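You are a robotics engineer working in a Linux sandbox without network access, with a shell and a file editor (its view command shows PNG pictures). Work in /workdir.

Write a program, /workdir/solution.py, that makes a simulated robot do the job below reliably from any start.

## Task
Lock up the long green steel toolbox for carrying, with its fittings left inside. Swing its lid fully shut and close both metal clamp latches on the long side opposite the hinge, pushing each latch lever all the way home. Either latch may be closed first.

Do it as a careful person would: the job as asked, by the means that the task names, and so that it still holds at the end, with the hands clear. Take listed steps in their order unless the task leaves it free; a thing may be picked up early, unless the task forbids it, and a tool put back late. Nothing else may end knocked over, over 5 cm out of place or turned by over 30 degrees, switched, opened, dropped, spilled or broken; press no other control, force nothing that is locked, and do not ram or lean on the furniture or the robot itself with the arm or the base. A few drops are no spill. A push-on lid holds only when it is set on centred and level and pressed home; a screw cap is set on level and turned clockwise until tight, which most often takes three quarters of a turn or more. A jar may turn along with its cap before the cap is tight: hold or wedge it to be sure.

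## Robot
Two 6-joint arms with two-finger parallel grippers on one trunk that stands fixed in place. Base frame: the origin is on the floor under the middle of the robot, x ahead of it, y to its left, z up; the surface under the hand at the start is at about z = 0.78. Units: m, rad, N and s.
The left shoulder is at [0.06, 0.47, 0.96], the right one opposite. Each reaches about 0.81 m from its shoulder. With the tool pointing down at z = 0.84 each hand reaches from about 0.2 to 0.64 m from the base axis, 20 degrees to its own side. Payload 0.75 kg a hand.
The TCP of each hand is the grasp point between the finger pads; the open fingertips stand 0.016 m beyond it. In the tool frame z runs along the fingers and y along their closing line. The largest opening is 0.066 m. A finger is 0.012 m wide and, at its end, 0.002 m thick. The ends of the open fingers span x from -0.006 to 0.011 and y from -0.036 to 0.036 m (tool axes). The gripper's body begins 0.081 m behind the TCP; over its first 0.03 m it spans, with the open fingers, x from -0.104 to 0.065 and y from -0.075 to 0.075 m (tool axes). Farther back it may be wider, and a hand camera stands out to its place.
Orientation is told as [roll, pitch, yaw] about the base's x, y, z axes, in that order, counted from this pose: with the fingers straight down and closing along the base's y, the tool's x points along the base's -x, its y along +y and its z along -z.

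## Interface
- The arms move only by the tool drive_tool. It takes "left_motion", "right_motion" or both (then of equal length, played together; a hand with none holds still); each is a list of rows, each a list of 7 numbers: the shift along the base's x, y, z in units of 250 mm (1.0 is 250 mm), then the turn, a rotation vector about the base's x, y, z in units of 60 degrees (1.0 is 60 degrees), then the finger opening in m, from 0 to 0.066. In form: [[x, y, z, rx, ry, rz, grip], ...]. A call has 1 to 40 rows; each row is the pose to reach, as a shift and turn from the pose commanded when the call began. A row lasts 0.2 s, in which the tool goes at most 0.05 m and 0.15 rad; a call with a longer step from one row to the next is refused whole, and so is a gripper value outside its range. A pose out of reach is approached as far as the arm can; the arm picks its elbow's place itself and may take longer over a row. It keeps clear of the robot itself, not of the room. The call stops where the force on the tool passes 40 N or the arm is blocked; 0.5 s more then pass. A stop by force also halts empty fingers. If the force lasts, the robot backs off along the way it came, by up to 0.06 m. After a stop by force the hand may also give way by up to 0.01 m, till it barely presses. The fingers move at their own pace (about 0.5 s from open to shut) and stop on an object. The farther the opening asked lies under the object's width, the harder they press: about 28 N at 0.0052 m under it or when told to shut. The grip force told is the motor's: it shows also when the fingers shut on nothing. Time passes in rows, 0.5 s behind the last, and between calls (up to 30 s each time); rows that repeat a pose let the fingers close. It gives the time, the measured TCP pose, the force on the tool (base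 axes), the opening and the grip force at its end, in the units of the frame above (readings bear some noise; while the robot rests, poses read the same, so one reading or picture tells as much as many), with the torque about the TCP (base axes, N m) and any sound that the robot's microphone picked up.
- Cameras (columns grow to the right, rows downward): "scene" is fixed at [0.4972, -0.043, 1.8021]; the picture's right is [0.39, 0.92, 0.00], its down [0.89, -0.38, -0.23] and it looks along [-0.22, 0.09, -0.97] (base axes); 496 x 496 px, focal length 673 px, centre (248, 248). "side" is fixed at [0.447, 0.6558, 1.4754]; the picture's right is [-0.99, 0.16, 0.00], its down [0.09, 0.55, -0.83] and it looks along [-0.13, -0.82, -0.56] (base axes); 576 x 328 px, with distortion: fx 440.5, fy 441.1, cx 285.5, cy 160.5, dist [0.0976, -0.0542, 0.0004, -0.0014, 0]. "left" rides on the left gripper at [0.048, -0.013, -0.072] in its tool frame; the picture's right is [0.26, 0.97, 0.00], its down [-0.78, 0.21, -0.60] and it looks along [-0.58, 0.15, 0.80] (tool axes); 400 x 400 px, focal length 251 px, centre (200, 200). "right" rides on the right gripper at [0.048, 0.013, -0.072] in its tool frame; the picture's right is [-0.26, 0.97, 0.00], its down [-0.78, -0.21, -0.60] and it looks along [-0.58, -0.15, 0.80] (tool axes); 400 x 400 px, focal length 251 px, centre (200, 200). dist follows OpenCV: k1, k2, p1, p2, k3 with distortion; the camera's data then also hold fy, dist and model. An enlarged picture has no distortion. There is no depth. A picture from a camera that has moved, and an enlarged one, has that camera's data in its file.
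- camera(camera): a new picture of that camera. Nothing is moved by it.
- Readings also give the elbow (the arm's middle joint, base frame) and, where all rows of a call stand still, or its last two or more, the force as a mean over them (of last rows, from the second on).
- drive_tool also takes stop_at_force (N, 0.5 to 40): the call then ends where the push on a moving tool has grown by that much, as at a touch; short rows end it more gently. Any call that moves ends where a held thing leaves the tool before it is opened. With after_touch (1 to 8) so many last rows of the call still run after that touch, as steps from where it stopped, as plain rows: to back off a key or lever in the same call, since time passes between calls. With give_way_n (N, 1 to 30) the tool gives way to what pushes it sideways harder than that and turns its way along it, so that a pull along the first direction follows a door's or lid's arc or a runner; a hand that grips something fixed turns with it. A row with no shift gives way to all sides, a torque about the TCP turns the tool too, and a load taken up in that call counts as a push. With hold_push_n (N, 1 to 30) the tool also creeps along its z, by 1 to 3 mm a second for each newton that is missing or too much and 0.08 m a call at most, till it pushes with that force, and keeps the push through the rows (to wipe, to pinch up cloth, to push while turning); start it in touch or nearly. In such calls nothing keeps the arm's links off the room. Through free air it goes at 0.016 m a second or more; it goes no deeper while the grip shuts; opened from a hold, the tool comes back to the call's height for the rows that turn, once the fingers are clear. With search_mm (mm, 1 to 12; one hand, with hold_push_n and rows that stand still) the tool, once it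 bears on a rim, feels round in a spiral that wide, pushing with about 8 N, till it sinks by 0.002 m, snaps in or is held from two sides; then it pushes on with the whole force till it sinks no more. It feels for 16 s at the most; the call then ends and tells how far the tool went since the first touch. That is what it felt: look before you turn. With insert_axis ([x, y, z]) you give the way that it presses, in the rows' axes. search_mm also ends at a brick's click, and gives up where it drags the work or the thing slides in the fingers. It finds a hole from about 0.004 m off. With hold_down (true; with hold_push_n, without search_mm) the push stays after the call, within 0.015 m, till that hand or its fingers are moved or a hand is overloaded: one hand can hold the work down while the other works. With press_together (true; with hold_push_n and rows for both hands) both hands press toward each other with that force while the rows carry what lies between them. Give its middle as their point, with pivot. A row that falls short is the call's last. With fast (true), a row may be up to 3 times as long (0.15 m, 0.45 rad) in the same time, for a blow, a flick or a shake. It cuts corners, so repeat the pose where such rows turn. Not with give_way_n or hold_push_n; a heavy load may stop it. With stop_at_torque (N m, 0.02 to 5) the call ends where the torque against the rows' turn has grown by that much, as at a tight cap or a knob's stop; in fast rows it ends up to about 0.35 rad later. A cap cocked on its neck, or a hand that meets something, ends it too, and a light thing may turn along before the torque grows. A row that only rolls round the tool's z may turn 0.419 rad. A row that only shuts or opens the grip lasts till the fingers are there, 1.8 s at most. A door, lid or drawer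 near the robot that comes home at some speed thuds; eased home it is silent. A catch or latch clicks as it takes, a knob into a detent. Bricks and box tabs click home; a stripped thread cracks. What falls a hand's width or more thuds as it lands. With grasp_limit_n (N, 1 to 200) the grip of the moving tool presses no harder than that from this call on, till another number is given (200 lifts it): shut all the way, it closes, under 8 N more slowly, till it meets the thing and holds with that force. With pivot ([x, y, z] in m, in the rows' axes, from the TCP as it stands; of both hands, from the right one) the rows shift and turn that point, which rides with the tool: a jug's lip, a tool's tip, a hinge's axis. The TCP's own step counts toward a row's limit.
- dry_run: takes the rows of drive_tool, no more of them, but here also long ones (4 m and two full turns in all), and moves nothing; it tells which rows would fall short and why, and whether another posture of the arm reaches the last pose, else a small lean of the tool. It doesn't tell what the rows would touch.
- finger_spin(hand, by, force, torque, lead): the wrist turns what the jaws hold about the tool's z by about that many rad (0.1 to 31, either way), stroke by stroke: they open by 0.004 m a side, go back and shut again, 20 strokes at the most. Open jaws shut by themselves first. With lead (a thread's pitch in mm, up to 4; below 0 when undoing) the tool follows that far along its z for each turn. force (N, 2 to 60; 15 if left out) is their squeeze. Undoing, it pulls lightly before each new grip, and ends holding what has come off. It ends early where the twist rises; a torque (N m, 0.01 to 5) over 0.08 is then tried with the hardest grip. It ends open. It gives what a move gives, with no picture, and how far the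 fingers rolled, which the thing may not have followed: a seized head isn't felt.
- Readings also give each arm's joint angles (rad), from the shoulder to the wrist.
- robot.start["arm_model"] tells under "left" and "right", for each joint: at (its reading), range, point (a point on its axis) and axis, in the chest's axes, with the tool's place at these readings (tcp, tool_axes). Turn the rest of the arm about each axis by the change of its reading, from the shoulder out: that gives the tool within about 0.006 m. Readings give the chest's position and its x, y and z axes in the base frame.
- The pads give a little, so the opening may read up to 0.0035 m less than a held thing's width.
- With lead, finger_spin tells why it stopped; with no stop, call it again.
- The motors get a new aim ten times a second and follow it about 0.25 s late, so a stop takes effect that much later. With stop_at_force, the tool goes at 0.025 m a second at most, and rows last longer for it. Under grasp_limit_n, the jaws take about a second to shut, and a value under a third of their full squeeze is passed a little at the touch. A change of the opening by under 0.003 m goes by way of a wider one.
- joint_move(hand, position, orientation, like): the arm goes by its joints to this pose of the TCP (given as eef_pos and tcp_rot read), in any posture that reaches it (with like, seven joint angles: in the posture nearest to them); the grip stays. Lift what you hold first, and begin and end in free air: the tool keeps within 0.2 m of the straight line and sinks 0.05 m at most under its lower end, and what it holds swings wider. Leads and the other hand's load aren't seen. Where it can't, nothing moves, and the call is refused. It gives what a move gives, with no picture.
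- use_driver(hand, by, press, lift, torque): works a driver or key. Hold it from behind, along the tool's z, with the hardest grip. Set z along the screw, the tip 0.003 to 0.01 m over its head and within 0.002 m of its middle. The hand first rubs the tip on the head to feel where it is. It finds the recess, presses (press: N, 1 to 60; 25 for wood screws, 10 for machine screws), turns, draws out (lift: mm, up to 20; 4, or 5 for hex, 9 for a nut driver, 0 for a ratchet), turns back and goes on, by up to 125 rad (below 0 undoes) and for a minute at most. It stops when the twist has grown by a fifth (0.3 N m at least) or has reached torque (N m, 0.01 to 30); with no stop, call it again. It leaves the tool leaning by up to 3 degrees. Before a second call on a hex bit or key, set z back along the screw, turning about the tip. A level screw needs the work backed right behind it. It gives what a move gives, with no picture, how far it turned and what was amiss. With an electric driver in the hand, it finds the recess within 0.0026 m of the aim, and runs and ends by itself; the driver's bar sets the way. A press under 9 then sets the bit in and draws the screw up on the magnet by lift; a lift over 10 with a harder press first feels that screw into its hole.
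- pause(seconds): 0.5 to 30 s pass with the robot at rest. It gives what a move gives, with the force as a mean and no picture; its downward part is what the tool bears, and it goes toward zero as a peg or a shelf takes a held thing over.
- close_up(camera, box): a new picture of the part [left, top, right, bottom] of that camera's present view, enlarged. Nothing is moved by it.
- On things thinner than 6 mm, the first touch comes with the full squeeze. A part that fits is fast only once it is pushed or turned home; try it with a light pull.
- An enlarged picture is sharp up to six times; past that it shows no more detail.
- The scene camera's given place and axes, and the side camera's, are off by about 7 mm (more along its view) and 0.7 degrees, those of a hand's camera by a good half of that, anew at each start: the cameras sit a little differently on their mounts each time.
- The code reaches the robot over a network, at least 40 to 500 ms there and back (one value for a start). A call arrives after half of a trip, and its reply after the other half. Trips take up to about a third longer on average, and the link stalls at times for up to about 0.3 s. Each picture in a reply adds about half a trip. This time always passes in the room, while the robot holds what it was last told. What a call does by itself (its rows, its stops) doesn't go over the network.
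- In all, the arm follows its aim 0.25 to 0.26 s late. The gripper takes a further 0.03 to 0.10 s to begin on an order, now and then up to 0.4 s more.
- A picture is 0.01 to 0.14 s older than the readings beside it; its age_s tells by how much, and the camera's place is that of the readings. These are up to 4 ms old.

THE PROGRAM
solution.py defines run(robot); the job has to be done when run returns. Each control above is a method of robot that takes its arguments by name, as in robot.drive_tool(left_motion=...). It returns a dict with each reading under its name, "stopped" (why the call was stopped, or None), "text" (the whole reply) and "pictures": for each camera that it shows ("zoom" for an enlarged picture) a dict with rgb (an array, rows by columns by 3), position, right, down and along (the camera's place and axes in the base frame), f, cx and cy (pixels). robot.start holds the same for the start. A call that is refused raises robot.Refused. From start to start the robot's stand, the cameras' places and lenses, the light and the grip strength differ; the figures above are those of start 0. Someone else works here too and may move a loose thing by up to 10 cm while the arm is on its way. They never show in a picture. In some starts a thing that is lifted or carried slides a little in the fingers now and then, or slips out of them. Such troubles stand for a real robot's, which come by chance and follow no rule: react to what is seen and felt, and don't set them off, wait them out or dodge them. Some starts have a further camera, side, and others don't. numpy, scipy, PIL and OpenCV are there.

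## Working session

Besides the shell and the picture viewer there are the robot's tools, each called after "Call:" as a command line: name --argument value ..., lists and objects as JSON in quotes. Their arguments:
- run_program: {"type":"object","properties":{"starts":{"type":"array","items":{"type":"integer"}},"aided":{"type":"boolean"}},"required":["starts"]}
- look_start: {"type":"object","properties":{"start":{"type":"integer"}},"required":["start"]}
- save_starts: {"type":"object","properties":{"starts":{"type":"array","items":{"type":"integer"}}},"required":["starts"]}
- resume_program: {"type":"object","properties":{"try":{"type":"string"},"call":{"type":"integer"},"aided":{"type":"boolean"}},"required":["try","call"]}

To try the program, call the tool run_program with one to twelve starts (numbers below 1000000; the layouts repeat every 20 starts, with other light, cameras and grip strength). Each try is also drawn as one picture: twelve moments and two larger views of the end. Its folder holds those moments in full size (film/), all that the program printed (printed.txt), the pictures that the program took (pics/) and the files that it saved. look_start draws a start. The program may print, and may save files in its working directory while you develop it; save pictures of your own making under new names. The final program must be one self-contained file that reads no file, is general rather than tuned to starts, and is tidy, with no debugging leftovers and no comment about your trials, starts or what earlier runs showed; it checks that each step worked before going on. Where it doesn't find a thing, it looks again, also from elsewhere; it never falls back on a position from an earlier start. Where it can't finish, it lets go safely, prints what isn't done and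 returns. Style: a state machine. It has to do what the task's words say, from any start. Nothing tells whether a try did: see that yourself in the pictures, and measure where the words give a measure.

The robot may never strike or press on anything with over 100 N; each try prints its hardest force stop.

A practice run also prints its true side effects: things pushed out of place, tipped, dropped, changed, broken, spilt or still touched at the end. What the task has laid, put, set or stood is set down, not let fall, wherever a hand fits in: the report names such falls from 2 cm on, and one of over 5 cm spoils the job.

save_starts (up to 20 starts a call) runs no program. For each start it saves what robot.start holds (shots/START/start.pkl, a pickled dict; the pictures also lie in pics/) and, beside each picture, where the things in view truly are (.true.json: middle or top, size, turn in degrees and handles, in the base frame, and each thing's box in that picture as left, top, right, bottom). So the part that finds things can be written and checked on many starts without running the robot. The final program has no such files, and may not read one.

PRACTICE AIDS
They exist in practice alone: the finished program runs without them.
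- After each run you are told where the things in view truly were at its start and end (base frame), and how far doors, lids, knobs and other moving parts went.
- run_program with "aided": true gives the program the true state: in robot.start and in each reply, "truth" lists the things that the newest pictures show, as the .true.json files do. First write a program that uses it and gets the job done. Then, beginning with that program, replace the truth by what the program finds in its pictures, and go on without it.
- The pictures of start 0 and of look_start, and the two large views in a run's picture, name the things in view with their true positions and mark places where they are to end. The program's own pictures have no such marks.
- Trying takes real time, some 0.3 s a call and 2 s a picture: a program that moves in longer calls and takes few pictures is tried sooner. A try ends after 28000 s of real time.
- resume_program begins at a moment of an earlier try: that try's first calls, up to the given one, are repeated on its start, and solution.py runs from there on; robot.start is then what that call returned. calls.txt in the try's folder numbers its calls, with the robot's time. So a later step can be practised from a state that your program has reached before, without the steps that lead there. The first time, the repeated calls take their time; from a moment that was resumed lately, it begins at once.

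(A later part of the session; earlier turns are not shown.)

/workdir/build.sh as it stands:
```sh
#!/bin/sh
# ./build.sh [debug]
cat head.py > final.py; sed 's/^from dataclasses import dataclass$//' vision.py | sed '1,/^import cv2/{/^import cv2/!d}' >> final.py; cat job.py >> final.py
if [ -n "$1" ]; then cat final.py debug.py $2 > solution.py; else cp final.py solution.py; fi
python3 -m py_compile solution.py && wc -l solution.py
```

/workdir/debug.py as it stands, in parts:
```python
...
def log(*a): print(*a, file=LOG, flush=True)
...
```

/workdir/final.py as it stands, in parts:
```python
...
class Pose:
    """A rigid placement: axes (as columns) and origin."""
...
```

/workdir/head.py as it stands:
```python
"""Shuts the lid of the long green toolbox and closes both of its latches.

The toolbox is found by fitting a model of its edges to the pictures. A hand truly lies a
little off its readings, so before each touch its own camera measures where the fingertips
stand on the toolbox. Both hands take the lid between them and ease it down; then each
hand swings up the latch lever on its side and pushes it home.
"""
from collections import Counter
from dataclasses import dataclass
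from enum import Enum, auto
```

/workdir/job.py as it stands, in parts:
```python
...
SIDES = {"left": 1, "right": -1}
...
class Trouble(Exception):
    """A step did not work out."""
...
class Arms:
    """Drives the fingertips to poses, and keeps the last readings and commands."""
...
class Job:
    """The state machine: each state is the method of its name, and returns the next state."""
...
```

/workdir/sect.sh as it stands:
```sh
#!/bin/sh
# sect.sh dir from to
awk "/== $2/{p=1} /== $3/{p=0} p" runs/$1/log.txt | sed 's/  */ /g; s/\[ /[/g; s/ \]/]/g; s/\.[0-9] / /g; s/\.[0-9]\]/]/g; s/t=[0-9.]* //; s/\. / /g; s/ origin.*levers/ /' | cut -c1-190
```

Call:
run_program --starts '[20,23,24,27,28,29]' --aided true

```text
start 20: the program ran to its end; ended at 272 s after 117 calls; force stops 0; side effects: none; picture: runs/013_start20/film.png
truly, at the start (base frame, m): green toolbox lid middle [0.586, 0.05, 0.942], turned to 115.0 degrees (shut 0.0, open 115.0); front green toolbox latch middle [0.356, -0.025, 0.87], turned to 110.0 degrees (shut 0.0, open 110.0); rear green toolbox latch middle [0.356, 0.135, 0.87], turned to 110.0 degrees (shut 0.0, open 110.0); compression nut middle [0.429, -0.04, 0.792], turned 19.0 degrees; toilet flapper middle [0.45, 0.19, 0.799], turned -1.0 degrees; thread tape spool middle [0.431, 0.125, 0.791], turned -1.0 degrees; hip-roof toolbox middle [0.45, 0.05, 0.836], turned 0.0 degrees; compression nut middle [0.47, -0.09, 0.792], turned -1.0 degrees; compression nut middle [0.47, 0.01, 0.792], turned 39.0 degrees; thread tape spool middle [0.468, 0.07, 0.791], turned -1.0 degrees
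truly, at the end (base frame, m): green toolbox lid middle [0.451, 0.048, 0.929], turned to -0.0 degrees (shut 0.0, open 115.0); front green toolbox latch middle [0.375, -0.027, 0.894], turned to 0.0 degrees (shut 0.0, open 110.0); rear green toolbox latch middle [0.375, 0.133, 0.894], turned to 0.0 degrees (shut 0.0, open 110.0); green toolbox handle middle [0.481, 0.048, 0.956], turned to 180.0 degrees (shut 0.0, open 180.0); toilet flapper middle [0.451, 0.188, 0.799], turned -1.0 degrees; thread tape spool middle [0.433, 0.123, 0.791], turned -1.0 degrees; hip-roof toolbox middle [0.452, 0.048, 0.836], turned 0.0 degrees; compression nut middle [0.431, -0.042, 0.792], turned 19.0 degrees
truly, parts that move: green toolbox lid turns from 0 (shut) to 115 (open) degrees: 115 at the start, -0 to 115 on the way, -0 at the end; front green toolbox latch turns from 0 (shut) to 110 (open) degrees: 110 at the start, -0 to 110 on the way, 0 at the end; rear green toolbox latch turns from 0 (shut) to 110 (open) degrees: 110 at the start, -0 to 110 on the way, 0 at the end; inner red case latch turns from 0 (shut) to 110 (open) degrees: 0 at the start, 0 to 0 on the way, 0 at the end; bit case lid turns from 0 (shut) to 100 (open) degrees: -0 at the start, -0 to -0 on the way, -0 at the end; carton end flap turns from -70 (shut) to 40 (open) degrees: -0.1 at the start, -0.1 to -0.1 on the way, -0.1 at the end; red case lid turns from 0 (shut) to 100 (open) degrees: -0 at the start, -0 to -0 on the way, -0 at the end; carton bottom flap turns from -100 (shut) to 30 (open) degrees: 0.1 at the start, 0.1 to 0.1 on the way, 0.1 at the end
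The right lever was let go early: stopped in row 1 (right hand): the held thing left the tool; the commanded pose is now the measured one
Done: the lid is shut and both latches are closed.

start 23: the program ran to its end; ended at 296 s after 115 calls; force stops 0; side effects: none; picture: runs/013_start23/film.png
truly, at the start (base frame, m): green toolbox lid middle [0.586, 0.05, 0.942], turned to 115.0 degrees (shut 0.0, open 115.0); front green toolbox latch middle [0.356, -0.025, 0.87], turned to 110.0 degrees (shut 0.0, open 110.0); rear green toolbox latch middle [0.356, 0.135, 0.87], turned to 110.0 degrees (shut 0.0, open 110.0); thread tape spool middle [0.431, 0.125, 0.791], turned -1.0 degrees; hip-roof toolbox middle [0.45, 0.05, 0.836], turned 0.0 degrees; toilet flapper middle [0.45, 0.19, 0.799], turned -1.0 degrees; compression nut middle [0.429, -0.04, 0.792], turned 19.0 degrees; thread tape spool middle [0.468, 0.07, 0.791], turned -1.0 degrees; compression nut middle [0.47, -0.09, 0.792], turned -1.0 degrees; compression nut middle [0.47, 0.01, 0.792], turned 39.0 degrees
truly, at the end (base frame, m): green toolbox lid middle [0.453, 0.052, 0.929], turned to -0.0 degrees (shut 0.0, open 115.0); front green toolbox latch middle [0.379, -0.026, 0.894], turned to 0.0 degrees (shut 0.0, open 110.0); rear green toolbox latch middle [0.374, 0.134, 0.894], turned to 0.0 degrees (shut 0.0, open 110.0); green toolbox handle middle [0.483, 0.052, 0.956], turned to 180.0 degrees (shut 0.0, open 180.0); toilet flapper middle [0.449, 0.192, 0.799], turned 1.0 degrees; thread tape spool middle [0.433, 0.126, 0.791], turned 1.0 degrees; hip-roof toolbox middle [0.453, 0.052, 0.836], turned 2.0 degrees; compression nut middle [0.477, -0.088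, 0.792], turned 1.0 degrees; bit case latch middle [0.592, -0.411, 0.825], turned to -0.0 degrees (shut 0.0, open 100.0)
truly, parts that move: green toolbox lid turns from 0 (shut) to 115 (open) degrees: 115 at the start, -0 to 115 on the way, -0 at the end; front green toolbox latch turns from 0 (shut) to 110 (open) degrees: 110 at the start, -0 to 110 on the way, 0 at the end; rear green toolbox latch turns from 0 (shut) to 110 (open) degrees: 110 at the start, -0 to 110 on the way, 0 at the end; inner red case latch turns from 0 (shut) to 110 (open) degrees: 0 at the start, 0 to 0 on the way, 0 at the end; bit case latch turns from 0 (shut) to 100 (open) degrees: -0 at the start, -0 to -0 on the way, -0 at the end; bit case lid turns from 0 (shut) to 100 (open) degrees: -0 at the start, -0 to -0 on the way, -0 at the end; red case lid turns from 0 (shut) to 100 (open) degrees: -0 at the start, -0 to -0 on the way, -0 at the end; carton bottom flap turns from -100 (shut) to 30 (open) degrees: 0.1 at the start, 0.1 to 0.1 on the way, 0.1 at the end
Done: the lid is shut and both latches are closed.

start 24: the program ran to its end; ended at 260 s after 116 calls; force stops 0; side effects: none; picture: runs/013_start24/film.png
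truly, at the start (base frame, m): green toolbox lid middle [0.586, -0.05, 0.942], turned to 115.0 degrees (shut 0.0, open 115.0); front green toolbox latch middle [0.356, -0.125, 0.87], turned to 110.0 degrees (shut 0.0, open 110.0); rear green toolbox latch middle [0.356, 0.035, 0.87], turned to 110.0 degrees (shut 0.0, open 110.0); compression nut middle [0.429, -0.14, 0.792], turned 19.0 degrees; hip-roof toolbox middle [0.45, -0.05, 0.836], turned 0.0 degrees; thread tape spool middle [0.431, 0.025, 0.791], turned -1.0 degrees; compression nut middle [0.47, -0.19, 0.792], turned -1.0 degrees; toilet flapper middle [0.45, 0.09, 0.799], turned -1.0 degrees; compression nut middle [0.47, -0.09, 0.792], turned 39.0 degrees; thread tape spool middle [0.468, -0.03, 0.791], turned -1.0 degrees
truly, at the end (base frame, m): green toolbox lid middle [0.448, -0.052, 0.929], turned to -0.0 degrees (shut 0.0, open 115.0); front green toolbox latch middle [0.372, -0.128, 0.894], turned to 0.0 degrees (shut 0.0, open 110.0); rear green toolbox latch middle [0.371, 0.032, 0.894], turned to 0.0 degrees (shut 0.0, open 110.0); green toolbox handle middle [0.478, -0.053, 0.956], turned to 180.0 degrees (shut 0.0, open 180.0); compression nut middle [0.428, -0.142, 0.792], turned 20.0 degrees; compression nut middle [0.469, -0.192, 0.792], turned 0.0 degrees; hip-roof toolbox middle [0.448, -0.052, 0.836], turned 0.0 degrees; toilet flapper middle [0.447, 0.088, 0.799], turned 0.0 degrees; compression nut middle [0.468, -0.092, 0.792], turned 40.0 degrees
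truly, parts that move: green toolbox lid turns from 0 (shut) to 115 (open) degrees: 115 at the start, -0 to 115 on the way, -0 at the end; front green toolbox latch turns from 0 (shut) to 110 (open) degrees: 110 at the start, -0 to 110 on the way, 0 at the end; rear green toolbox latch turns from 0 (shut) to 110 (open) degrees: 110 at the start, -0 to 110 on the way, 0 at the end; inner red case latch turns from 0 (shut) to 110 (open) degrees: 0 at the start, 0 to 0 on the way, 0 at the end; bit case lid turns from 0 (shut) to 100 (open) degrees: -0 at the start, -0 to -0 on the way, -0 at the end; red case lid turns from 0 (shut) to 100 (open) degrees: -0 at the start, -0 to -0 on the way, -0 at the end; carton end flap turns from -70 (shut) to 40 (open) degrees: -0.1 at the start, -0.1 to -0.1 on the way, -0.1 at the end; carton bottom flap turns from -100 (shut) to 30 (open) degrees: 0.1 at the start, 0.1 to 0.1 on the way, 0.1 at the end
The right lever was let go early: stopped in row 2 (right hand): the held thing left the tool; the commanded pose is now the measured one
Done: the lid is shut and both latches are closed.

start 27: the program ran to its end; ended at 270 s after 117 calls; force stops 0; side effects: none; picture: runs/013_start27/film.png
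truly, at the start (base frame, m): green toolbox lid middle [0.586, -0.05, 0.942], turned to 115.0 degrees (shut 0.0, open 115.0); front green toolbox latch middle [0.356, -0.125, 0.87], turned to 110.0 degrees (shut 0.0, open 110.0); rear green toolbox latch middle [0.356, 0.035, 0.87], turned to 110.0 degrees (shut 0.0, open 110.0); compression nut middle [0.429, -0.14, 0.792], turned 19.0 degrees; thread tape spool middle [0.431, 0.025, 0.791], turned -1.0 degrees; toilet flapper middle [0.45, 0.09, 0.799], turned -1.0 degrees; hip-roof toolbox middle [0.45, -0.05, 0.836], turned 0.0 degrees; compression nut middle [0.47, -0.19, 0.792], turned -1.0 degrees; compression nut middle [0.47, -0.09, 0.792], turned 39.0 degrees; thread tape spool middle [0.468, -0.03, 0.791], turned -1.0 degrees
truly, at the end (base frame, m): green toolbox lid middle [0.449, -0.048, 0.929], turned to -0.0 degrees (shut 0.0, open 115.0); front green toolbox latch middle [0.372, -0.122, 0.894], turned to 0.0 degrees (shut 0.0, open 110.0); rear green toolbox latch middle [0.373, 0.038, 0.894], turned to 0.0 degrees (shut 0.0, open 110.0); green toolbox handle middle [0.478, -0.049, 0.956], turned to 180.0 degrees (shut 0.0, open 180.0); compression nut middle [0.428, -0.138, 0.792], turned 19.0 degrees; hip-roof toolbox middle [0.449, -0.048, 0.836], turned 0.0 degrees; toilet flapper middle [0.45, 0.092, 0.799], turned -1.0 degrees; compression nut middle [0.469, -0.088, 0.792], turned 39.0 degrees
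truly, parts that move: green toolbox lid turns from 0 (shut) to 115 (open) degrees: 115 at the start, -0 to 115 on the way, -0 at the end; front green toolbox latch turns from 0 (shut) to 110 (open) degrees: 110 at the start, -0 to 110 on the way, 0 at the end; rear green toolbox latch turns from 0 (shut) to 110 (open) degrees: 110 at the start, -0 to 110 on the way, 0 at the end; inner red case latch turns from 0 (shut) to 110 (open) degrees: 0 at the start, 0 to 0 on the way, 0 at the end; bit case latch turns from 0 (shut) to 100 (open) degrees: -0 at the start, -0 to -0 on the way, -0 at the end; bit case lid turns from 0 (shut) to 100 (open) degrees: -0 at the start, -0 to -0 on the way, -0 at the end; red case lid turns from 0 (shut) to 100 (open) degrees: -0 at the start, -0 to -0 on the way, -0 at the end; outer red case latch turns from 0 (shut) to 110 (open) degrees: 0 at the start, 0 to 0 on the way, 0 at the end
Done: the lid is shut and both latches are closed.

start 28: the program ran to its end; ended at 304 s after 118 calls; force stops 0; side effects: none; picture: runs/013_start28/film.png
truly, at the start (base frame, m): green toolbox lid middle [0.586, 0.0, 0.942], turned to 115.0 degrees (shut 0.0, open 115.0); front green toolbox latch middle [0.356, -0.075, 0.87], turned to 110.0 degrees (shut 0.0, open 110.0); rear green toolbox latch middle [0.356, 0.085, 0.87], turned to 110.0 degrees (shut 0.0, open 110.0); hip-roof toolbox middle [0.45, 0.0, 0.836], turned 0.0 degrees; thread tape spool middle [0.431, 0.075, 0.791], turned -1.0 degrees; compression nut middle [0.429, -0.09, 0.792], turned 19.0 degrees; toilet flapper middle [0.45, 0.14, 0.799], turned -1.0 degrees; thread tape spool middle [0.468, 0.02, 0.791], turned -1.0 degrees; compression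 nut middle [0.47, -0.14, 0.792], turned -1.0 degrees; compression nut middle [0.47, -0.04, 0.792], turned 39.0 degrees
truly, at the end (base frame, m): green toolbox lid middle [0.446, -0.002, 0.929], turned to -0.0 degrees (shut 0.0, open 115.0); front green toolbox latch middle [0.371, -0.078, 0.894], turned to 0.0 degrees (shut 0.0, open 110.0); rear green toolbox latch middle [0.369, 0.082, 0.894], turned to 0.0 degrees (shut 0.0, open 110.0); green toolbox handle middle [0.476, -0.003, 0.956], turned to 180.0 degrees (shut 0.0, open 180.0); toilet flapper middle [0.445, 0.138, 0.799], turned 0.0 degrees; compression nut middle [0.468, -0.142, 0.792], turned 0.0 degrees; compression nut middle [0.427, -0.092, 0.792], turned 20.0 degrees; thread tape spool middle [0.428, 0.073, 0.791], turned 0.0 degrees
truly, parts that move: green toolbox lid turns from 0 (shut) to 115 (open) degrees: 115 at the start, -0 to 115 on the way, -0 at the end; front green toolbox latch turns from 0 (shut) to 110 (open) degrees: 110 at the start, -0 to 110 on the way, 0 at the end; rear green toolbox latch turns from 0 (shut) to 110 (open) degrees: 110 at the start, -0 to 110 on the way, 0 at the end; inner red case latch turns from 0 (shut) to 110 (open) degrees: 0 at the start, 0 to 0 on the way, 0 at the end; bit case lid turns from 0 (shut) to 100 (open) degrees: -0 at the start, -0 to -0 on the way, -0 at the end; red case lid turns from 0 (shut) to 100 (open) degrees: -0 at the start, -0 to -0 on the way, -0 at the end; carton bottom flap turns from -100 (shut) to 30 (open) degrees: 0.1 at the start, 0.1 to 0.1 on the way, 0.1 at the end; carton end flap turns from -70 (shut) to 40 (open) degrees: -0.1 at the start, -0.1 to -0.1 on the way, -0.1 at the end
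Done: the lid is shut and both latches are closed.

start 29: the program ran to its end; ended at 275 s after 117 calls; force stops 0; side effects: none; picture: runs/013_start29/film.png
truly, at the start (base frame, m): green toolbox lid middle [0.586, 0.05, 0.942], turned to 115.0 degrees (shut 0.0, open 115.0); front green toolbox latch middle [0.356, -0.025, 0.87], turned to 110.0 degrees (shut 0.0, open 110.0); rear green toolbox latch middle [0.356, 0.135, 0.87], turned to 110.0 degrees (shut 0.0, open 110.0); thread tape spool middle [0.431, 0.125, 0.791], turned -1.0 degrees; toilet flapper middle [0.45, 0.19, 0.799], turned -1.0 degrees; hip-roof toolbox middle [0.45, 0.05, 0.836], turned 0.0 degrees; compression nut middle [0.429, -0.04, 0.792], turned 19.0 degrees; compression nut middle [0.47, -0.09, 0.792], turned -1.0 degrees; thread tape spool middle [0.468, 0.07, 0.791], turned -1.0 degrees; compression nut middle [0.47, 0.01, 0.792], turned 39.0 degrees
truly, at the end (base frame, m): green toolbox lid middle [0.449, 0.045, 0.929], turned to -0.0 degrees (shut 0.0, open 115.0); front green toolbox latch middle [0.374, -0.031, 0.894], turned to 0.0 degrees (shut 0.0, open 110.0); rear green toolbox latch middle [0.371, 0.129, 0.894], turned to 0.0 degrees (shut 0.0, open 110.0); green toolbox handle middle [0.479, 0.045, 0.956], turned to 180.0 degrees (shut 0.0, open 180.0); toilet flapper middle [0.447, 0.186, 0.799], turned 0.0 degrees; thread tape spool middle [0.43, 0.12, 0.791], turned 0.0 degrees; compression nut middle [0.471, -0.095, 0.792], turned 0.0 degrees; hip-roof toolbox middle [0.45, 0.045, 0.836], turned 1.0 degrees; bit case latch middle [0.592, -0.411, 0.825], turned to -0.0 degrees (shut 0.0, open 100.0)
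truly, parts that move: green toolbox lid turns from 0 (shut) to 115 (open) degrees: 115 at the start, -0 to 115 on the way, -0 at the end; front green toolbox latch turns from 0 (shut) to 110 (open) degrees: 110 at the start, -0 to 110 on the way, 0 at the end; rear green toolbox latch turns from 0 (shut) to 110 (open) degrees: 110 at the start, -0 to 110 on the way, 0 at the end; bit case latch turns from 0 (shut) to 100 (open) degrees: -0 at the start, -0 to -0 on the way, -0 at the end; inner red case latch turns from 0 (shut) to 110 (open) degrees: 0 at the start, 0 to 0 on the way, 0 at the end; bit case lid turns from 0 (shut) to 100 (open) degrees: -0 at the start, -0 to -0 on the way, -0 at the end; red case lid turns from 0 (shut) to 100 (open) degrees: -0 at the start, -0 to -0 on the way, -0 at the end; carton bottom flap turns from -100 (shut) to 30 (open) degrees: 0.1 at the start, 0.1 to 0.1 on the way, 0.1 at the end
Done: the lid is shut and both latches are closed.
```

```bash
cd /workdir && python3 summ.py 013 | cut -c1-260; for r in 013_start20 013_start24; do echo "--- $r"; ./sect.sh $r raise_lever check_latch | sed 's/box=.*//; s/lid=[^ ]* //' | grep " r:\|look right" | head -24| cut -c1-100; done
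```

```text
013_start20: S Rl H Lo Cl S C R U P C C R U P C C F | min score 59 sup 0.78 maxchg 37 | lev l105/110 l55/53 l0/0 r110/110 r45/43 r0/0 | ajar ['106/0.82>85'] | boxmax [3. 3.] end [ 2. -2.] yaw 1 tilt 0 | ['P:click', 'P:click']
013_start23: S Rl H Lo Cl S C R U P C C R U P C C F | min score 77 sup 0.77 maxchg 17 | lev l110/110 l45/38 l0/0 r100/110 r70/73 r0/0 | ajar ['84/0.79>71'] | boxmax [5. 4.] end [3. 2.] yaw 2 tilt 0 | ['P:click', 'P:click']
013_start24: S Rl H Lo Cl S C R U P C C R U P C C F | min score 74 sup 0.76 maxchg 22 | lev l110/110 l55/54 l0/0 r110/110 r60/56 r0/0 | ajar ['102/0.76>63'] | boxmax [8. 3.] end [-2. -2.] yaw 0 tilt 0 | ['P:click', 'P:click']
013_start27: S Rl H Lo Cl S C R U P C C R U P C C F | min score 77 sup 0.75 maxchg 19 | lev l110/110 l55/54 l0/0 r110/110 r55/54 r0/0 | ajar ['107/0.79>61'] | boxmax [3. 2.] end [-1.  2.] yaw 0 tilt 0 | ['P:click', 'P:click']
013_start28: S Rl H Lo Cl S C R U P C C R U P C C F | min score 81 sup 0.80 maxchg 6 | lev l110/110 l55/52 l0/0 r110/110 r55/56 r0/0 | ajar ['121/0.87>87'] | boxmax [7. 4.] end [-3. -2.] yaw 1 tilt 0 | ['P:click', 'P:click']
013_start29: S Rl H Lo Cl S C R U P C C R U P C C F | min score 64 sup 0.69 maxchg 23 | lev l100/110 l70/72 l0/0 r105/110 r60/60 r0/0 | ajar ['112/0.81>83'] | boxmax [7. 5.] end [ 0. -5.] yaw 1 tilt 0 | ['P:click', 'P:click']
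--- 013_start20
 #83 n=6 r:[-125 -74 101] lag[-2 -2 5] g66 L=0 R=110 
 #84 n=1 r:[-123 -75 101] lag[-3 -2 4] g66 L=0 R=110 
 #85 look right score 159 sup 0.85 change [0 -1 1]  {'left': 0.0, 'right': 110.0} cal 0.74 L=0 R=110
 #86 n=3 r:[-98 -79 82] lag[-4 -6 3] g66 L=0 R=110 
 #87 n=1 r:[-96 -73 84] lag[-4 -5 3] g66 L=0 R=110 
 #88 n=1 r:[-94 -74 83] lag[-2 -5 2] g24 L=0 R=110 
 #89 n=2 r:[-96 -74 83] lag[-0 -4 -7] g24 L=0 R=105 
 #90 n=2 r:[-98 -74 88] lag[-0 -4 -12] g24 L=0 R=95 
 #91 n=2 r:[-100 -75 100.] lag[-2 -4 -15.] g23 L=0 R=73 
 #92 n=1 r:[-101 -75 102] lag[-5 -4 -15] g23 L=0 R=69 
 #93 n=2 r:[-97 -74 109] lag[-8 -4 -18] g23 L=0 R=52 
 #94 n=1 r:[-93 -79 111.] lag[-5 -8 -19.] g14 L=0 R=43 
 #95 n=1 r:[-94 -77 110] lag[-1 1 -0] g66 L=0 R=42 
 #96 n=2 r:[-128 -76 109] lag[-0 2 -11] g66 L=0 R=42 
 #97 look right score 161 sup 0.85 change [-3 1 -0]  {'left': 0.0, 'right': 45.0} cal 0.74 L=0 R=42 
 #98 n=2 r:[-130 -78 118] lag[-1 -0 -14] g66 L=0 R=42 
 #99 n=1 r:[-130 -74 122] lag[-2 -0 -13] g66 L=0 R=42 
 #100 look right score 144 sup 0.94 change [1 1 0]  {'left': 0.0, 'right': 45.0} cal 0.74 L=0 R=42 
 #101 n=1 r:[-131 -73 125] lag[-2 1 -10] g0 L=0 R=42 
 #102 n=3 r:[-109 -75 127] lag[-4 1 4.] g0 L=0 R=42 
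 #103 n=2 r:[-106 -74 115] lag[-3 2 6.] g0 L=0 R=42 
 #104 n=1 r:[-106 -74 115.] lag[-1 3 7] g0 L=0 R=42 
 #105 n=2 r:[-102 -76 114] lag[-3 2 2] g0 L=0 R=42 
 #106 n=4 r:[-97 -76 117.] lag[-4 1 -5] g0 L=0 R=41 
--- 013_start24
 #84 n=5 r:[-125 -77 102] lag[-2 -2 6] g66 L=0 R=110 
 #85 n=1 r:[-124 -78 99] lag[-3 -6 3] g66 L=0 R=110 
 #86 look right score 178 sup 0.84 change [0 0 0]  {'left': 0.0, 'right': 110.0} cal 0.76 L=0 R=110 
 #87 n=3 r:[-98 -76 84] lag[-4 -7 4] g66 L=0 R=110 
 #88 n=1 r:[-96 -74 83] lag[-4 -6 3] g66 L=0 R=110 
 #89 n=1 r:[-94 -74 83.] lag[-3 -6 2] g24 L=0 R=110 
 #90 n=2 r:[-96 -74 83] lag[-0 -6 -7] g24 L=0 R=108 
 #91 n=2 r:[-99 -74 90] lag[-0 -5 -9] g24 L=0 R=92 
 #92 n=2 r:[-99 -74 101.] lag[-2 -5 -11] g24 L=0 R=73 
 #93 n=1 r:[-99 -74 103] lag[-3 -4 -11] g24 L=0 R=70 
 #94 n=2 r:[-96 -74 110.] lag[-5 -4 -13] g22 L=0 R=55 
 #95 n=1 r:[-97 -74 109] lag[-0 -0 -0] g66 L=0 R=55 
 #96 n=2 r:[-129 -73 113.] lag[2 1 -7.] g66 L=0 R=55 
 #97 look right score 176 sup 0.90 change [-1 1 -1]  {'left': 0.0, 'right': 60.0} cal 0.76 L=0 R=55 
 #98 n=1 r:[-135 -74 115.] lag[1 1 -6] g66 L=0 R=55 
 #99 look right score 173 sup 0.91 change [0 0 -0]  {'left': 0.0, 'right': 60.0} cal 0.76 L=0 R=55 
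 #100 n=1 r:[-136 -76 116] lag[0 0 -5] g0 L=0 R=55 
 #101 n=3 r:[-110 -77 113.] lag[-0 -2 3] g0 L=0 R=55 
 #102 n=1 r:[-109 -75 104] lag[0 -2 3] g0 L=0 R=55 
 #103 n=3 r:[-106 -74 105] lag[-1 -2 -3] g0 L=0 R=55 
 #104 n=4 r:[-102 -76 110] lag[-1 -3 -12.] g0 L=0 R=55 
 #105 n=4 r:[-97 -73 123] lag[-2 -2 -12] g0 L=0 R=37 
 #106 n=2 r:[-91 -75 129] lag[-2 -3 -11] g0 L=0 R=22 
 #107 n=2 r:[-85 -75 131] lag[-2 -3 -11] g0 L=0 R=12 
```

```bash
cd /workdir && cat > inj1.py <<'EOF'


# ======== practice: wrong beliefs and failing steps ========
SEEN = Counter()
def once(key, n=1):
    SEEN[key] += 1
    return SEEN[key] == n
def scenario(job):
    return int(round(TRUTH['hip-roof toolbox']['centre'][1] / 0.05)) if 'sc' not in CUR else CUR['sc']
_survey = Job.survey
def survey(self):
    r = _survey(self); CUR['sc'] = sc = scenario(self)
    off = None
    if sc == 0:
        if self.lid > 0 and once('s-open'): off = (0.03, 0.09, 0)
        elif self.lid == 0 and once('s-shut'): off = (0.07, -0.05, 0)
    if off:
        self.box = Pose(self.box.axes, self.box.origin + off); self.frames = dict.fromkeys(SIDES, self.box); log("  INJECT offset", off)
    return r
Job.survey = survey
_hold = Job.hold_lid
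def hold_lid(self):
    r = _hold(self)
    if CUR['sc'] == 1 and once('hold'): raise Trouble("injected")
    return r
Job.hold_lid = hold_lid
_hinge = Job.about_hinge
def about_hinge(self, hand):
    r = _hinge(self, hand)
    if CUR['sc'] == -1 and r[0] < 95 and once('l95'): raise Trouble("injected")
    if CUR['sc'] == -1 and r[0] < 55 and once('l55'): raise Trouble("injected")
    return r
Job.about_hinge = about_hinge
_steer = Arms.steer
def steer(self, points, step=0.012, rounds=3):
    if CUR.get('sc') == 1 and step == 0.004 and once('push', 3): raise Trouble("injected")
    if CUR.get('sc') == 1 and step == 0.008 and once('pinch', 2): raise self.robot.Refused("injected")
    return _steer(self, points, step, rounds)
Arms.steer = steer
EOF
./build.sh debug inj1.py
```

```text
921 solution.py
```

Call:
run_program --starts '[22,23,24]' --aided true

```text
start 22: the program crashed; ended at 3 s after 2 calls; force stops 0; side effects: none; picture: runs/014_start22/film.png
truly, at the start (base frame, m): green toolbox lid middle [0.586, 0.0, 0.942], turned to 115.0 degrees (shut 0.0, open 115.0); front green toolbox latch middle [0.356, -0.075, 0.87], turned to 110.0 degrees (shut 0.0, open 110.0); rear green toolbox latch middle [0.356, 0.085, 0.87], turned to 110.0 degrees (shut 0.0, open 110.0); toilet flapper middle [0.45, 0.14, 0.799], turned -1.0 degrees; thread tape spool middle [0.431, 0.075, 0.791], turned -1.0 degrees; compression nut middle [0.429, -0.09, 0.792], turned 19.0 degrees; hip-roof toolbox middle [0.45, 0.0, 0.836], turned 0.0 degrees; compression nut middle [0.47, -0.14, 0.792], turned -1.0 degrees; thread tape spool middle [0.468, 0.02, 0.791], turned -1.0 degrees; compression nut middle [0.47, -0.04, 0.792], turned 39.0 degrees
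truly, at the end (base frame, m): green toolbox lid middle [0.586, 0.0, 0.942], turned to 115.0 degrees (shut 0.0, open 115.0); front green toolbox latch middle [0.356, -0.075, 0.87], turned to 110.0 degrees (shut 0.0, open 110.0); rear green toolbox latch middle [0.356, 0.085, 0.87], turned to 110.0 degrees (shut 0.0, open 110.0); toilet flapper middle [0.45, 0.14, 0.799], turned -1.0 degrees; compression nut middle [0.47, -0.14, 0.792], turned -1.0 degrees; compression nut middle [0.429, -0.09, 0.792], turned 19.0 degrees; thread tape spool middle [0.431, 0.075, 0.791], turned -1.0 degrees
truly, parts that move: green toolbox lid turns from 0 (shut) to 115 (open) degrees: 115 at the start, 115 to 115 on the way, 115 at the end; front green toolbox latch turns from 0 (shut) to 110 (open) degrees: 110 at the start, 110 to 110 on the way, 110 at the end; rear green toolbox latch turns from 0 (shut) to 110 (open) degrees: 110 at the start, 110 to 110 on the way, 110 at the end
Traceback (most recent call last):
  File "solution.py", line 813, in run
    Job(robot).run()
    ~~~~~~~~~~~~~~^^
  File "solution.py", line 536, in run
    state = getattr(self, state.name.lower())()
  File "solution.py", line 894, in survey
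    r = _survey(self); CUR['sc'] = sc = scenario(self)
                                        ~~~~~~~~^^^^^^
  File "solution.py", line 891, in scenario
    return int(round(TRUTH['hip-roof toolbox']['centre'][1] / 0.05)) if 'sc' not in CUR else CUR['sc']
                     ~~~~~^^^^^^^^^^^^^^^^^^^^
KeyError: 'hip-roof toolbox'

start 23: the program ran to its end; ended at 443 s after 173 calls; force stops 0; side effects: none; picture: runs/014_start23/film.png
truly, at the start (base frame, m): green toolbox lid middle [0.586, 0.05, 0.942], turned to 115.0 degrees (shut 0.0, open 115.0); front green toolbox latch middle [0.356, -0.025, 0.87], turned to 110.0 degrees (shut 0.0, open 110.0); rear green toolbox latch middle [0.356, 0.135, 0.87], turned to 110.0 degrees (shut 0.0, open 110.0); thread tape spool middle [0.431, 0.125, 0.791], turned -1.0 degrees; hip-roof toolbox middle [0.45, 0.05, 0.836], turned 0.0 degrees; toilet flapper middle [0.45, 0.19, 0.799], turned -1.0 degrees; compression nut middle [0.429, -0.04, 0.792], turned 19.0 degrees; thread tape spool middle [0.468, 0.07, 0.791], turned -1.0 degrees; compression nut middle [0.47, -0.09, 0.792], turned -1.0 degrees; compression nut middle [0.47, 0.01, 0.792], turned 39.0 degrees
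truly, at the end (base frame, m): green toolbox lid middle [0.447, 0.054, 0.929], turned to -0.0 degrees (shut 0.0, open 115.0); front green toolbox latch middle [0.371, -0.022, 0.894], turned to 0.0 degrees (shut 0.0, open 110.0); rear green toolbox latch middle [0.369, 0.138, 0.894], turned to 0.0 degrees (shut 0.0, open 110.0); green toolbox handle middle [0.476, 0.053, 0.956], turned to 180.0 degrees (shut 0.0, open 180.0); toilet flapper middle [0.445, 0.194, 0.799], turned 0.0 degrees; thread tape spool middle [0.428, 0.129, 0.791], turned 0.0 degrees; hip-roof toolbox middle [0.447, 0.054, 0.836], turned 1.0 degrees; compression nut middle [0.469, -0.086, 0.792], turned 0.0 degrees
truly, parts that move: green toolbox lid turns from 0 (shut) to 115 (open) degrees: 115 at the start, -0 to 115 on the way, -0 at the end; front green toolbox latch turns from 0 (shut) to 110 (open) degrees: 110 at the start, -0 to 110 on the way, 0 at the end; rear green toolbox latch turns from 0 (shut) to 110 (open) degrees: 110 at the start, -0 to 110 on the way, 0 at the end; inner red case latch turns from 0 (shut) to 110 (open) degrees: 0 at the start, 0 to 0 on the way, 0 at the end; bit case latch turns from 0 (shut) to 100 (open) degrees: -0 at the start, -0 to -0 on the way, -0 at the end; bit case lid turns from 0 (shut) to 100 (open) degrees: -0 at the start, -0 to -0 on the way, -0 at the end; red case lid turns from 0 (shut) to 100 (open) degrees: -0 at the start, -0 to -0 on the way, -0 at the end; carton bottom flap turns from -100 (shut) to 30 (open) degrees: 0.1 at the start, 0.1 to 0.1 on the way, 0.1 at the end
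HOLD_LID: injected
RAISE_LEVER: injected
PUSH_LEVER: injected
Done: the lid is shut and both latches are closed.

start 24: the program ran to its end; ended at 316 s after 155 calls; force stops 0; side effects: none; picture: runs/014_start24/film.png
truly, at the start (base frame, m): green toolbox lid middle [0.586, -0.05, 0.942], turned to 115.0 degrees (shut 0.0, open 115.0); front green toolbox latch middle [0.356, -0.125, 0.87], turned to 110.0 degrees (shut 0.0, open 110.0); rear green toolbox latch middle [0.356, 0.035, 0.87], turned to 110.0 degrees (shut 0.0, open 110.0); compression nut middle [0.429, -0.14, 0.792], turned 19.0 degrees; hip-roof toolbox middle [0.45, -0.05, 0.836], turned 0.0 degrees; thread tape spool middle [0.431, 0.025, 0.791], turned -1.0 degrees; compression nut middle [0.47, -0.19, 0.792], turned -1.0 degrees; toilet flapper middle [0.45, 0.09, 0.799], turned -1.0 degrees; compression nut middle [0.47, -0.09, 0.792], turned 39.0 degrees; thread tape spool middle [0.468, -0.03, 0.791], turned -1.0 degrees
truly, at the end (base frame, m): green toolbox lid middle [0.453, -0.05, 0.929], turned to -0.0 degrees (shut 0.0, open 115.0); front green toolbox latch middle [0.377, -0.125, 0.894], turned to 0.0 degrees (shut 0.0, open 110.0); rear green toolbox latch middle [0.377, 0.035, 0.894], turned to 0.0 degrees (shut 0.0, open 110.0); green toolbox handle middle [0.483, -0.051, 0.956], turned to 180.0 degrees (shut 0.0, open 180.0); compression nut middle [0.472, -0.191, 0.792], turned -1.0 degrees; compression nut middle [0.432, -0.14, 0.792], turned 19.0 degrees; hip-roof toolbox middle [0.454, -0.05, 0.836], turned 0.0 degrees; toilet flapper middle [0.454, 0.09, 0.799], turned -1.0 degrees; compression nut middle [0.473, -0.09, 0.792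], turned 39.0 degrees
truly, parts that move: green toolbox lid turns from 0 (shut) to 115 (open) degrees: 115 at the start, -0 to 115 on the way, -0 at the end; front green toolbox latch turns from 0 (shut) to 110 (open) degrees: 110 at the start, -0 to 110 on the way, 0 at the end; rear green toolbox latch turns from 0 (shut) to 110 (open) degrees: 110 at the start, -0 to 110 on the way, 0 at the end; inner red case latch turns from 0 (shut) to 110 (open) degrees: 0 at the start, 0 to 0 on the way, 0 at the end; bit case lid turns from 0 (shut) to 100 (open) degrees: -0 at the start, -0 to -0 on the way, -0 at the end; red case lid turns from 0 (shut) to 100 (open) degrees: -0 at the start, -0 to -0 on the way, -0 at the end; carton end flap turns from -70 (shut) to 40 (open) degrees: -0.1 at the start, -0.1 to -0.1 on the way, -0.1 at the end; carton bottom flap turns from -100 (shut) to 30 (open) degrees: 0.1 at the start, 0.1 to 0.1 on the way, 0.1 at the end
LOWER_LID: injected
LOWER_LID: injected
Done: the lid is shut and both latches are closed.
```

```bash
cd /workdir && for r in 014_start23 014_start24; do echo "--- $r"; grep -E "^==|heard|EXC|  box |ajar" runs/$r/log.txt | sed 's/.*\(heard[^]]*\).*/   \1/' | cut -c1-110; done; sed -i "s/TRUTH\['hip-roof toolbox'\]\['centre'\]\[1\]/job.box.origin[1]/" inj1.py && ./build.sh debug inj1.py
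```

```text
--- 014_start23
== survey (call 0) 
  box [438.4  44.9 780. ] -0.3 lid 115.0
== reach_lid (call 2) lid=115.0 L=110.0 R=110.0 box=[0.45, 0.05, 0.836],0.0,0
== hold_lid (call 18) lid=115.0 L=110.0 R=110.0 box=[0.45, 0.05, 0.836],0.0,0
== recover (call 20) lid=115.0 L=110.0 R=110.0 box=[0.449, 0.05, 0.836],0.0,0
== survey (call 22) lid=115.0 L=110.0 R=110.0 box=[0.449, 0.05, 0.836],0.0,0
  box [438.4  44.5 780. ] -0.3 lid 115.0
== reach_lid (call 24) lid=115.0 L=110.0 R=110.0 box=[0.449, 0.05, 0.836],0.0,0
== hold_lid (call 40) lid=115.0 L=110.0 R=110.0 box=[0.449, 0.05, 0.836],0.0,0
== lower_lid (call 42) lid=115.0 L=110.0 R=110.0 box=[0.449, 0.05, 0.836],0.0,0
== check_lid (call 56) lid=-0.0 L=110.0 R=110.0 box=[0.444, 0.055, 0.836],1.0,0
  ajar left 3.0: shut 84/0.78 ajar 76
  ajar left 8.0: shut 84/0.78 ajar 36
== survey (call 59) lid=-0.0 L=110.0 R=110.0 box=[0.444, 0.055, 0.836],1.0,0
  box [436.9  47.2 780. ] 0.3 lid 0.0
== check_latch (call 62) lid=-0.0 L=110.0 R=110.0 box=[0.444, 0.055, 0.836],1.0,0
== reach_latch (call 64) lid=-0.0 L=110.0 R=110.0 box=[0.444, 0.055, 0.836],1.0,0
== raise_lever (call 66) lid=-0.0 L=110.0 R=110.0 box=[0.444, 0.055, 0.836],1.0,0
  EXC Refused('injected')
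== recover (call 74) lid=-0.0 L=92.4 R=110.0 box=[0.444, 0.054, 0.836],1.0,0
== survey (call 77) lid=-0.0 L=91.8 R=110.0 box=[0.444, 0.054, 0.836],1.0,0
  box [437.   46.5 780. ] 0.4 lid 0.0
== check_latch (call 79) lid=-0.0 L=91.8 R=110.0 box=[0.444, 0.054, 0.836],1.0,0
== reach_latch (call 81) lid=-0.0 L=91.8 R=110.0 box=[0.444, 0.054, 0.836],1.0,0
== raise_lever (call 83) lid=-0.0 L=91.8 R=110.0 box=[0.444, 0.054, 0.836],1.0,0
== check_latch (call 98) lid=-0.0 L=68.4 R=110.0 box=[0.444, 0.054, 0.836],1.0,0
== reach_latch (call 100) lid=-0.0 L=68.4 R=110.0 box=[0.444, 0.054, 0.836],1.0,0
== push_lever (call 102) lid=-0.0 L=68.4 R=110.0 box=[0.444, 0.054, 0.836],1.0,0
  EXC Trouble('injected')
== recover (call 110) lid=-0.0 L=55.9 R=110.0 box=[0.444, 0.054, 0.836],1.0,0
== survey (call 112) lid=-0.0 L=55.0 R=110.0 box=[0.444, 0.054, 0.836],1.0,0
  box [437.   46.5 780. ] 0.5 lid 0.0
== check_latch (call 114) lid=-0.0 L=55.0 R=110.0 box=[0.444, 0.054, 0.836],1.0,0
== reach_latch (call 116) lid=-0.0 L=55.0 R=110.0 box=[0.444, 0.054, 0.836],1.0,0
== push_lever (call 118) lid=-0.0 L=55.0 R=110.0 box=[0.444, 0.054, 0.836],1.0,0
   heard: click'
== check_latch (call 132) lid=-0.0 L=0.0 R=110.0 box=[0.447, 0.054, 0.836],0.0,0
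== check_latch (call 136) lid=-0.0 L=0.0 R=110.0 box=[0.447, 0.054, 0.836],0.0,0
== reach_latch (call 138) lid=-0.0 L=0.0 R=110.0 box=[0.447, 0.054, 0.836],0.0,0
== raise_lever (call 140) lid=-0.0 L=0.0 R=110.0 box=[0.447, 0.054, 0.836],0.0,0
== push_lever (call 153) lid=-0.0 L=0.0 R=65.8 box=[0.446, 0.054, 0.836],1.0,0
   heard: click'
== check_latch (call 168) lid=-0.0 L=0.0 R=0.0 box=[0.447, 0.054, 0.836],1.0,0
== check_latch (call 172) lid=-0.0 L=0.0 R=0.0 box=[0.447, 0.054, 0.836],1.0,0
== finish (call 172) lid=-0.0 L=0.0 R=0.0 box=[0.447, 0.054, 0.836],1.0,0
--- 014_start24
== survey (call 0) 
  box [452.  -55.2 780. ] 0.1 lid 115.0
== reach_lid (call 2) lid=115.0 L=110.0 R=110.0 box=[0.45, -0.05, 0.836],0.0,0
== hold_lid (call 18) lid=115.0 L=110.0 R=110.0 box=[0.45, -0.05, 0.836],0.0,0
== lower_lid (call 20) lid=115.0 L=110.0 R=110.0 box=[0.45, -0.05, 0.836],0.0,0
  EXC Trouble('injected')
== recover (call 22) lid=88.2 L=110.0 R=110.0 box=[0.449, -0.05, 0.836],0.0,0
== survey (call 24) lid=115.0 L=110.0 R=110.0 box=[0.448, -0.05, 0.836],0.0,0
  box [449.3 -55.1 780. ] -0.0 lid 115.0
== reach_lid (call 26) lid=115.0 L=110.0 R=110.0 box=[0.448, -0.05, 0.836],0.0,0
== hold_lid (call 42) lid=115.0 L=110.0 R=110.0 box=[0.448, -0.05, 0.836],0.0,0
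== lower_lid (call 44) lid=115.0 L=110.0 R=110.0 box=[0.448, -0.05, 0.836],0.0,0
  EXC Trouble('injected')
== recover (call 49) lid=52.2 L=110.0 R=110.0 box=[0.446, -0.05, 0.836],0.0,0
   heard: thud'
== survey (call 51) lid=-0.0 L=110.0 R=110.0 box=[0.445, -0.05, 0.836],0.0,0
  box [450.5 -54.8 780. ] -0.4 lid 0.0
== reach_lid (call 53) lid=-0.0 L=110.0 R=110.0 box=[0.445, -0.05, 0.836],0.0,0
== hold_lid (call 68) lid=-0.0 L=110.0 R=110.0 box=[0.445, -0.05, 0.836],0.0,0
== lower_lid (call 70) lid=-0.0 L=110.0 R=110.0 box=[0.449, -0.051, 0.836],0.0,0
== check_lid (call 74) lid=-0.0 L=110.0 R=110.0 box=[0.45, -0.051, 0.836],0.0,0
  ajar left 3.0: shut 99/0.85 ajar 86
  ajar left 8.0: shut 99/0.85 ajar 51
== survey (call 77) lid=-0.0 L=110.0 R=110.0 box=[0.45, -0.051, 0.836],0.0,0
  box [455.5 -55.7 780. ] -0.2 lid 0.0
== check_latch (call 80) lid=-0.0 L=110.0 R=110.0 box=[0.45, -0.051, 0.836],0.0,0
== reach_latch (call 82) lid=-0.0 L=110.0 R=110.0 box=[0.45, -0.051, 0.836],0.0,0
== raise_lever (call 84) lid=-0.0 L=110.0 R=110.0 box=[0.45, -0.051, 0.836],0.0,0
== push_lever (call 99) lid=-0.0 L=47.7 R=110.0 box=[0.449, -0.051, 0.836],0.0,0
   heard: click'
== check_latch (call 114) lid=-0.0 L=0.0 R=110.0 box=[0.451, -0.051, 0.836],-1.0,0
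== check_latch (call 118) lid=-0.0 L=0.0 R=110.0 box=[0.451, -0.051, 0.836],-1.0,0
== reach_latch (call 120) lid=-0.0 L=0.0 R=110.0 box=[0.451, -0.051, 0.836],-1.0,0
== raise_lever (call 122) lid=-0.0 L=0.0 R=110.0 box=[0.451, -0.051, 0.836],-1.0,0
== push_lever (call 135) lid=-0.0 L=0.0 R=55.7 box=[0.451, -0.051, 0.836],-1.0,0
   heard: click'
== check_latch (call 150) lid=-0.0 L=0.0 R=0.0 box=[0.454, -0.05, 0.836],0.0,0
== check_latch (call 154) lid=-0.0 L=0.0 R=0.0 box=[0.454, -0.05, 0.836],0.0,0
== finish (call 154) lid=-0.0 L=0.0 R=0.0 box=[0.454, -0.05, 0.836],0.0,0
921 solution.py
```

Call:
run_program --starts '[22]' --aided true

```text
start 22: the program ran to its end; ended at 321 s after 125 calls; force stops 0; side effects: none; picture: runs/015_start22/film.png
truly, at the start (base frame, m): green toolbox lid middle [0.586, 0.0, 0.942], turned to 115.0 degrees (shut 0.0, open 115.0); front green toolbox latch middle [0.356, -0.075, 0.87], turned to 110.0 degrees (shut 0.0, open 110.0); rear green toolbox latch middle [0.356, 0.085, 0.87], turned to 110.0 degrees (shut 0.0, open 110.0); toilet flapper middle [0.45, 0.14, 0.799], turned -1.0 degrees; thread tape spool middle [0.431, 0.075, 0.791], turned -1.0 degrees; compression nut middle [0.429, -0.09, 0.792], turned 19.0 degrees; hip-roof toolbox middle [0.45, 0.0, 0.836], turned 0.0 degrees; compression nut middle [0.47, -0.14, 0.792], turned -1.0 degrees; thread tape spool middle [0.468, 0.02, 0.791], turned -1.0 degrees; compression nut middle [0.47, -0.04, 0.792], turned 39.0 degrees
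truly, at the end (base frame, m): green toolbox lid middle [0.451, -0.002, 0.929], turned to -0.0 degrees (shut 0.0, open 115.0); front green toolbox latch middle [0.376, -0.078, 0.894], turned to 0.0 degrees (shut 0.0, open 110.0); rear green toolbox latch middle [0.373, 0.082, 0.894], turned to 0.0 degrees (shut 0.0, open 110.0); green toolbox handle middle [0.481, -0.002, 0.956], turned to 180.0 degrees (shut 0.0, open 180.0); toilet flapper middle [0.449, 0.138, 0.799], turned 1.0 degrees; compression nut middle [0.433, -0.092, 0.792], turned 20.0 degrees; thread tape spool middle [0.432, 0.073, 0.791], turned 1.0 degrees
truly, parts that move: green toolbox lid turns from 0 (shut) to 115 (open) degrees: 115 at the start, -0 to 115 on the way, -0 at the end; front green toolbox latch turns from 0 (shut) to 110 (open) degrees: 110 at the start, -0 to 110 on the way, 0 at the end; rear green toolbox latch turns from 0 (shut) to 110 (open) degrees: 110 at the start, -0 to 110 on the way, 0 at the end; inner red case latch turns from 0 (shut) to 110 (open) degrees: 0 at the start, 0 to 0 on the way, 0 at the end; outer red case latch turns from 0 (shut) to 110 (open) degrees: 0 at the start, 0 to 0 on the way, 0 at the end; red case lid turns from 0 (shut) to 100 (open) degrees: -0 at the start, -0 to -0 on the way, -0 at the end; bit case lid turns from 0 (shut) to 100 (open) degrees: -0 at the start, -0 to -0 on the way, -0 at the end; spray bottle trigger turns from 0 (shut) to 20 (open) degrees: -0 at the start, -0 to -0 on the way, -0 at the end
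REACH_LID: the left camera does not show the toolbox where it was
CHECK_LATCH: the left camera does not show the toolbox where it was
The right lever was let go early: stopped in row 2 (right hand): the held thing left the tool; the commanded pose is now the measured one
Done: the lid is shut and both latches are closed.
```

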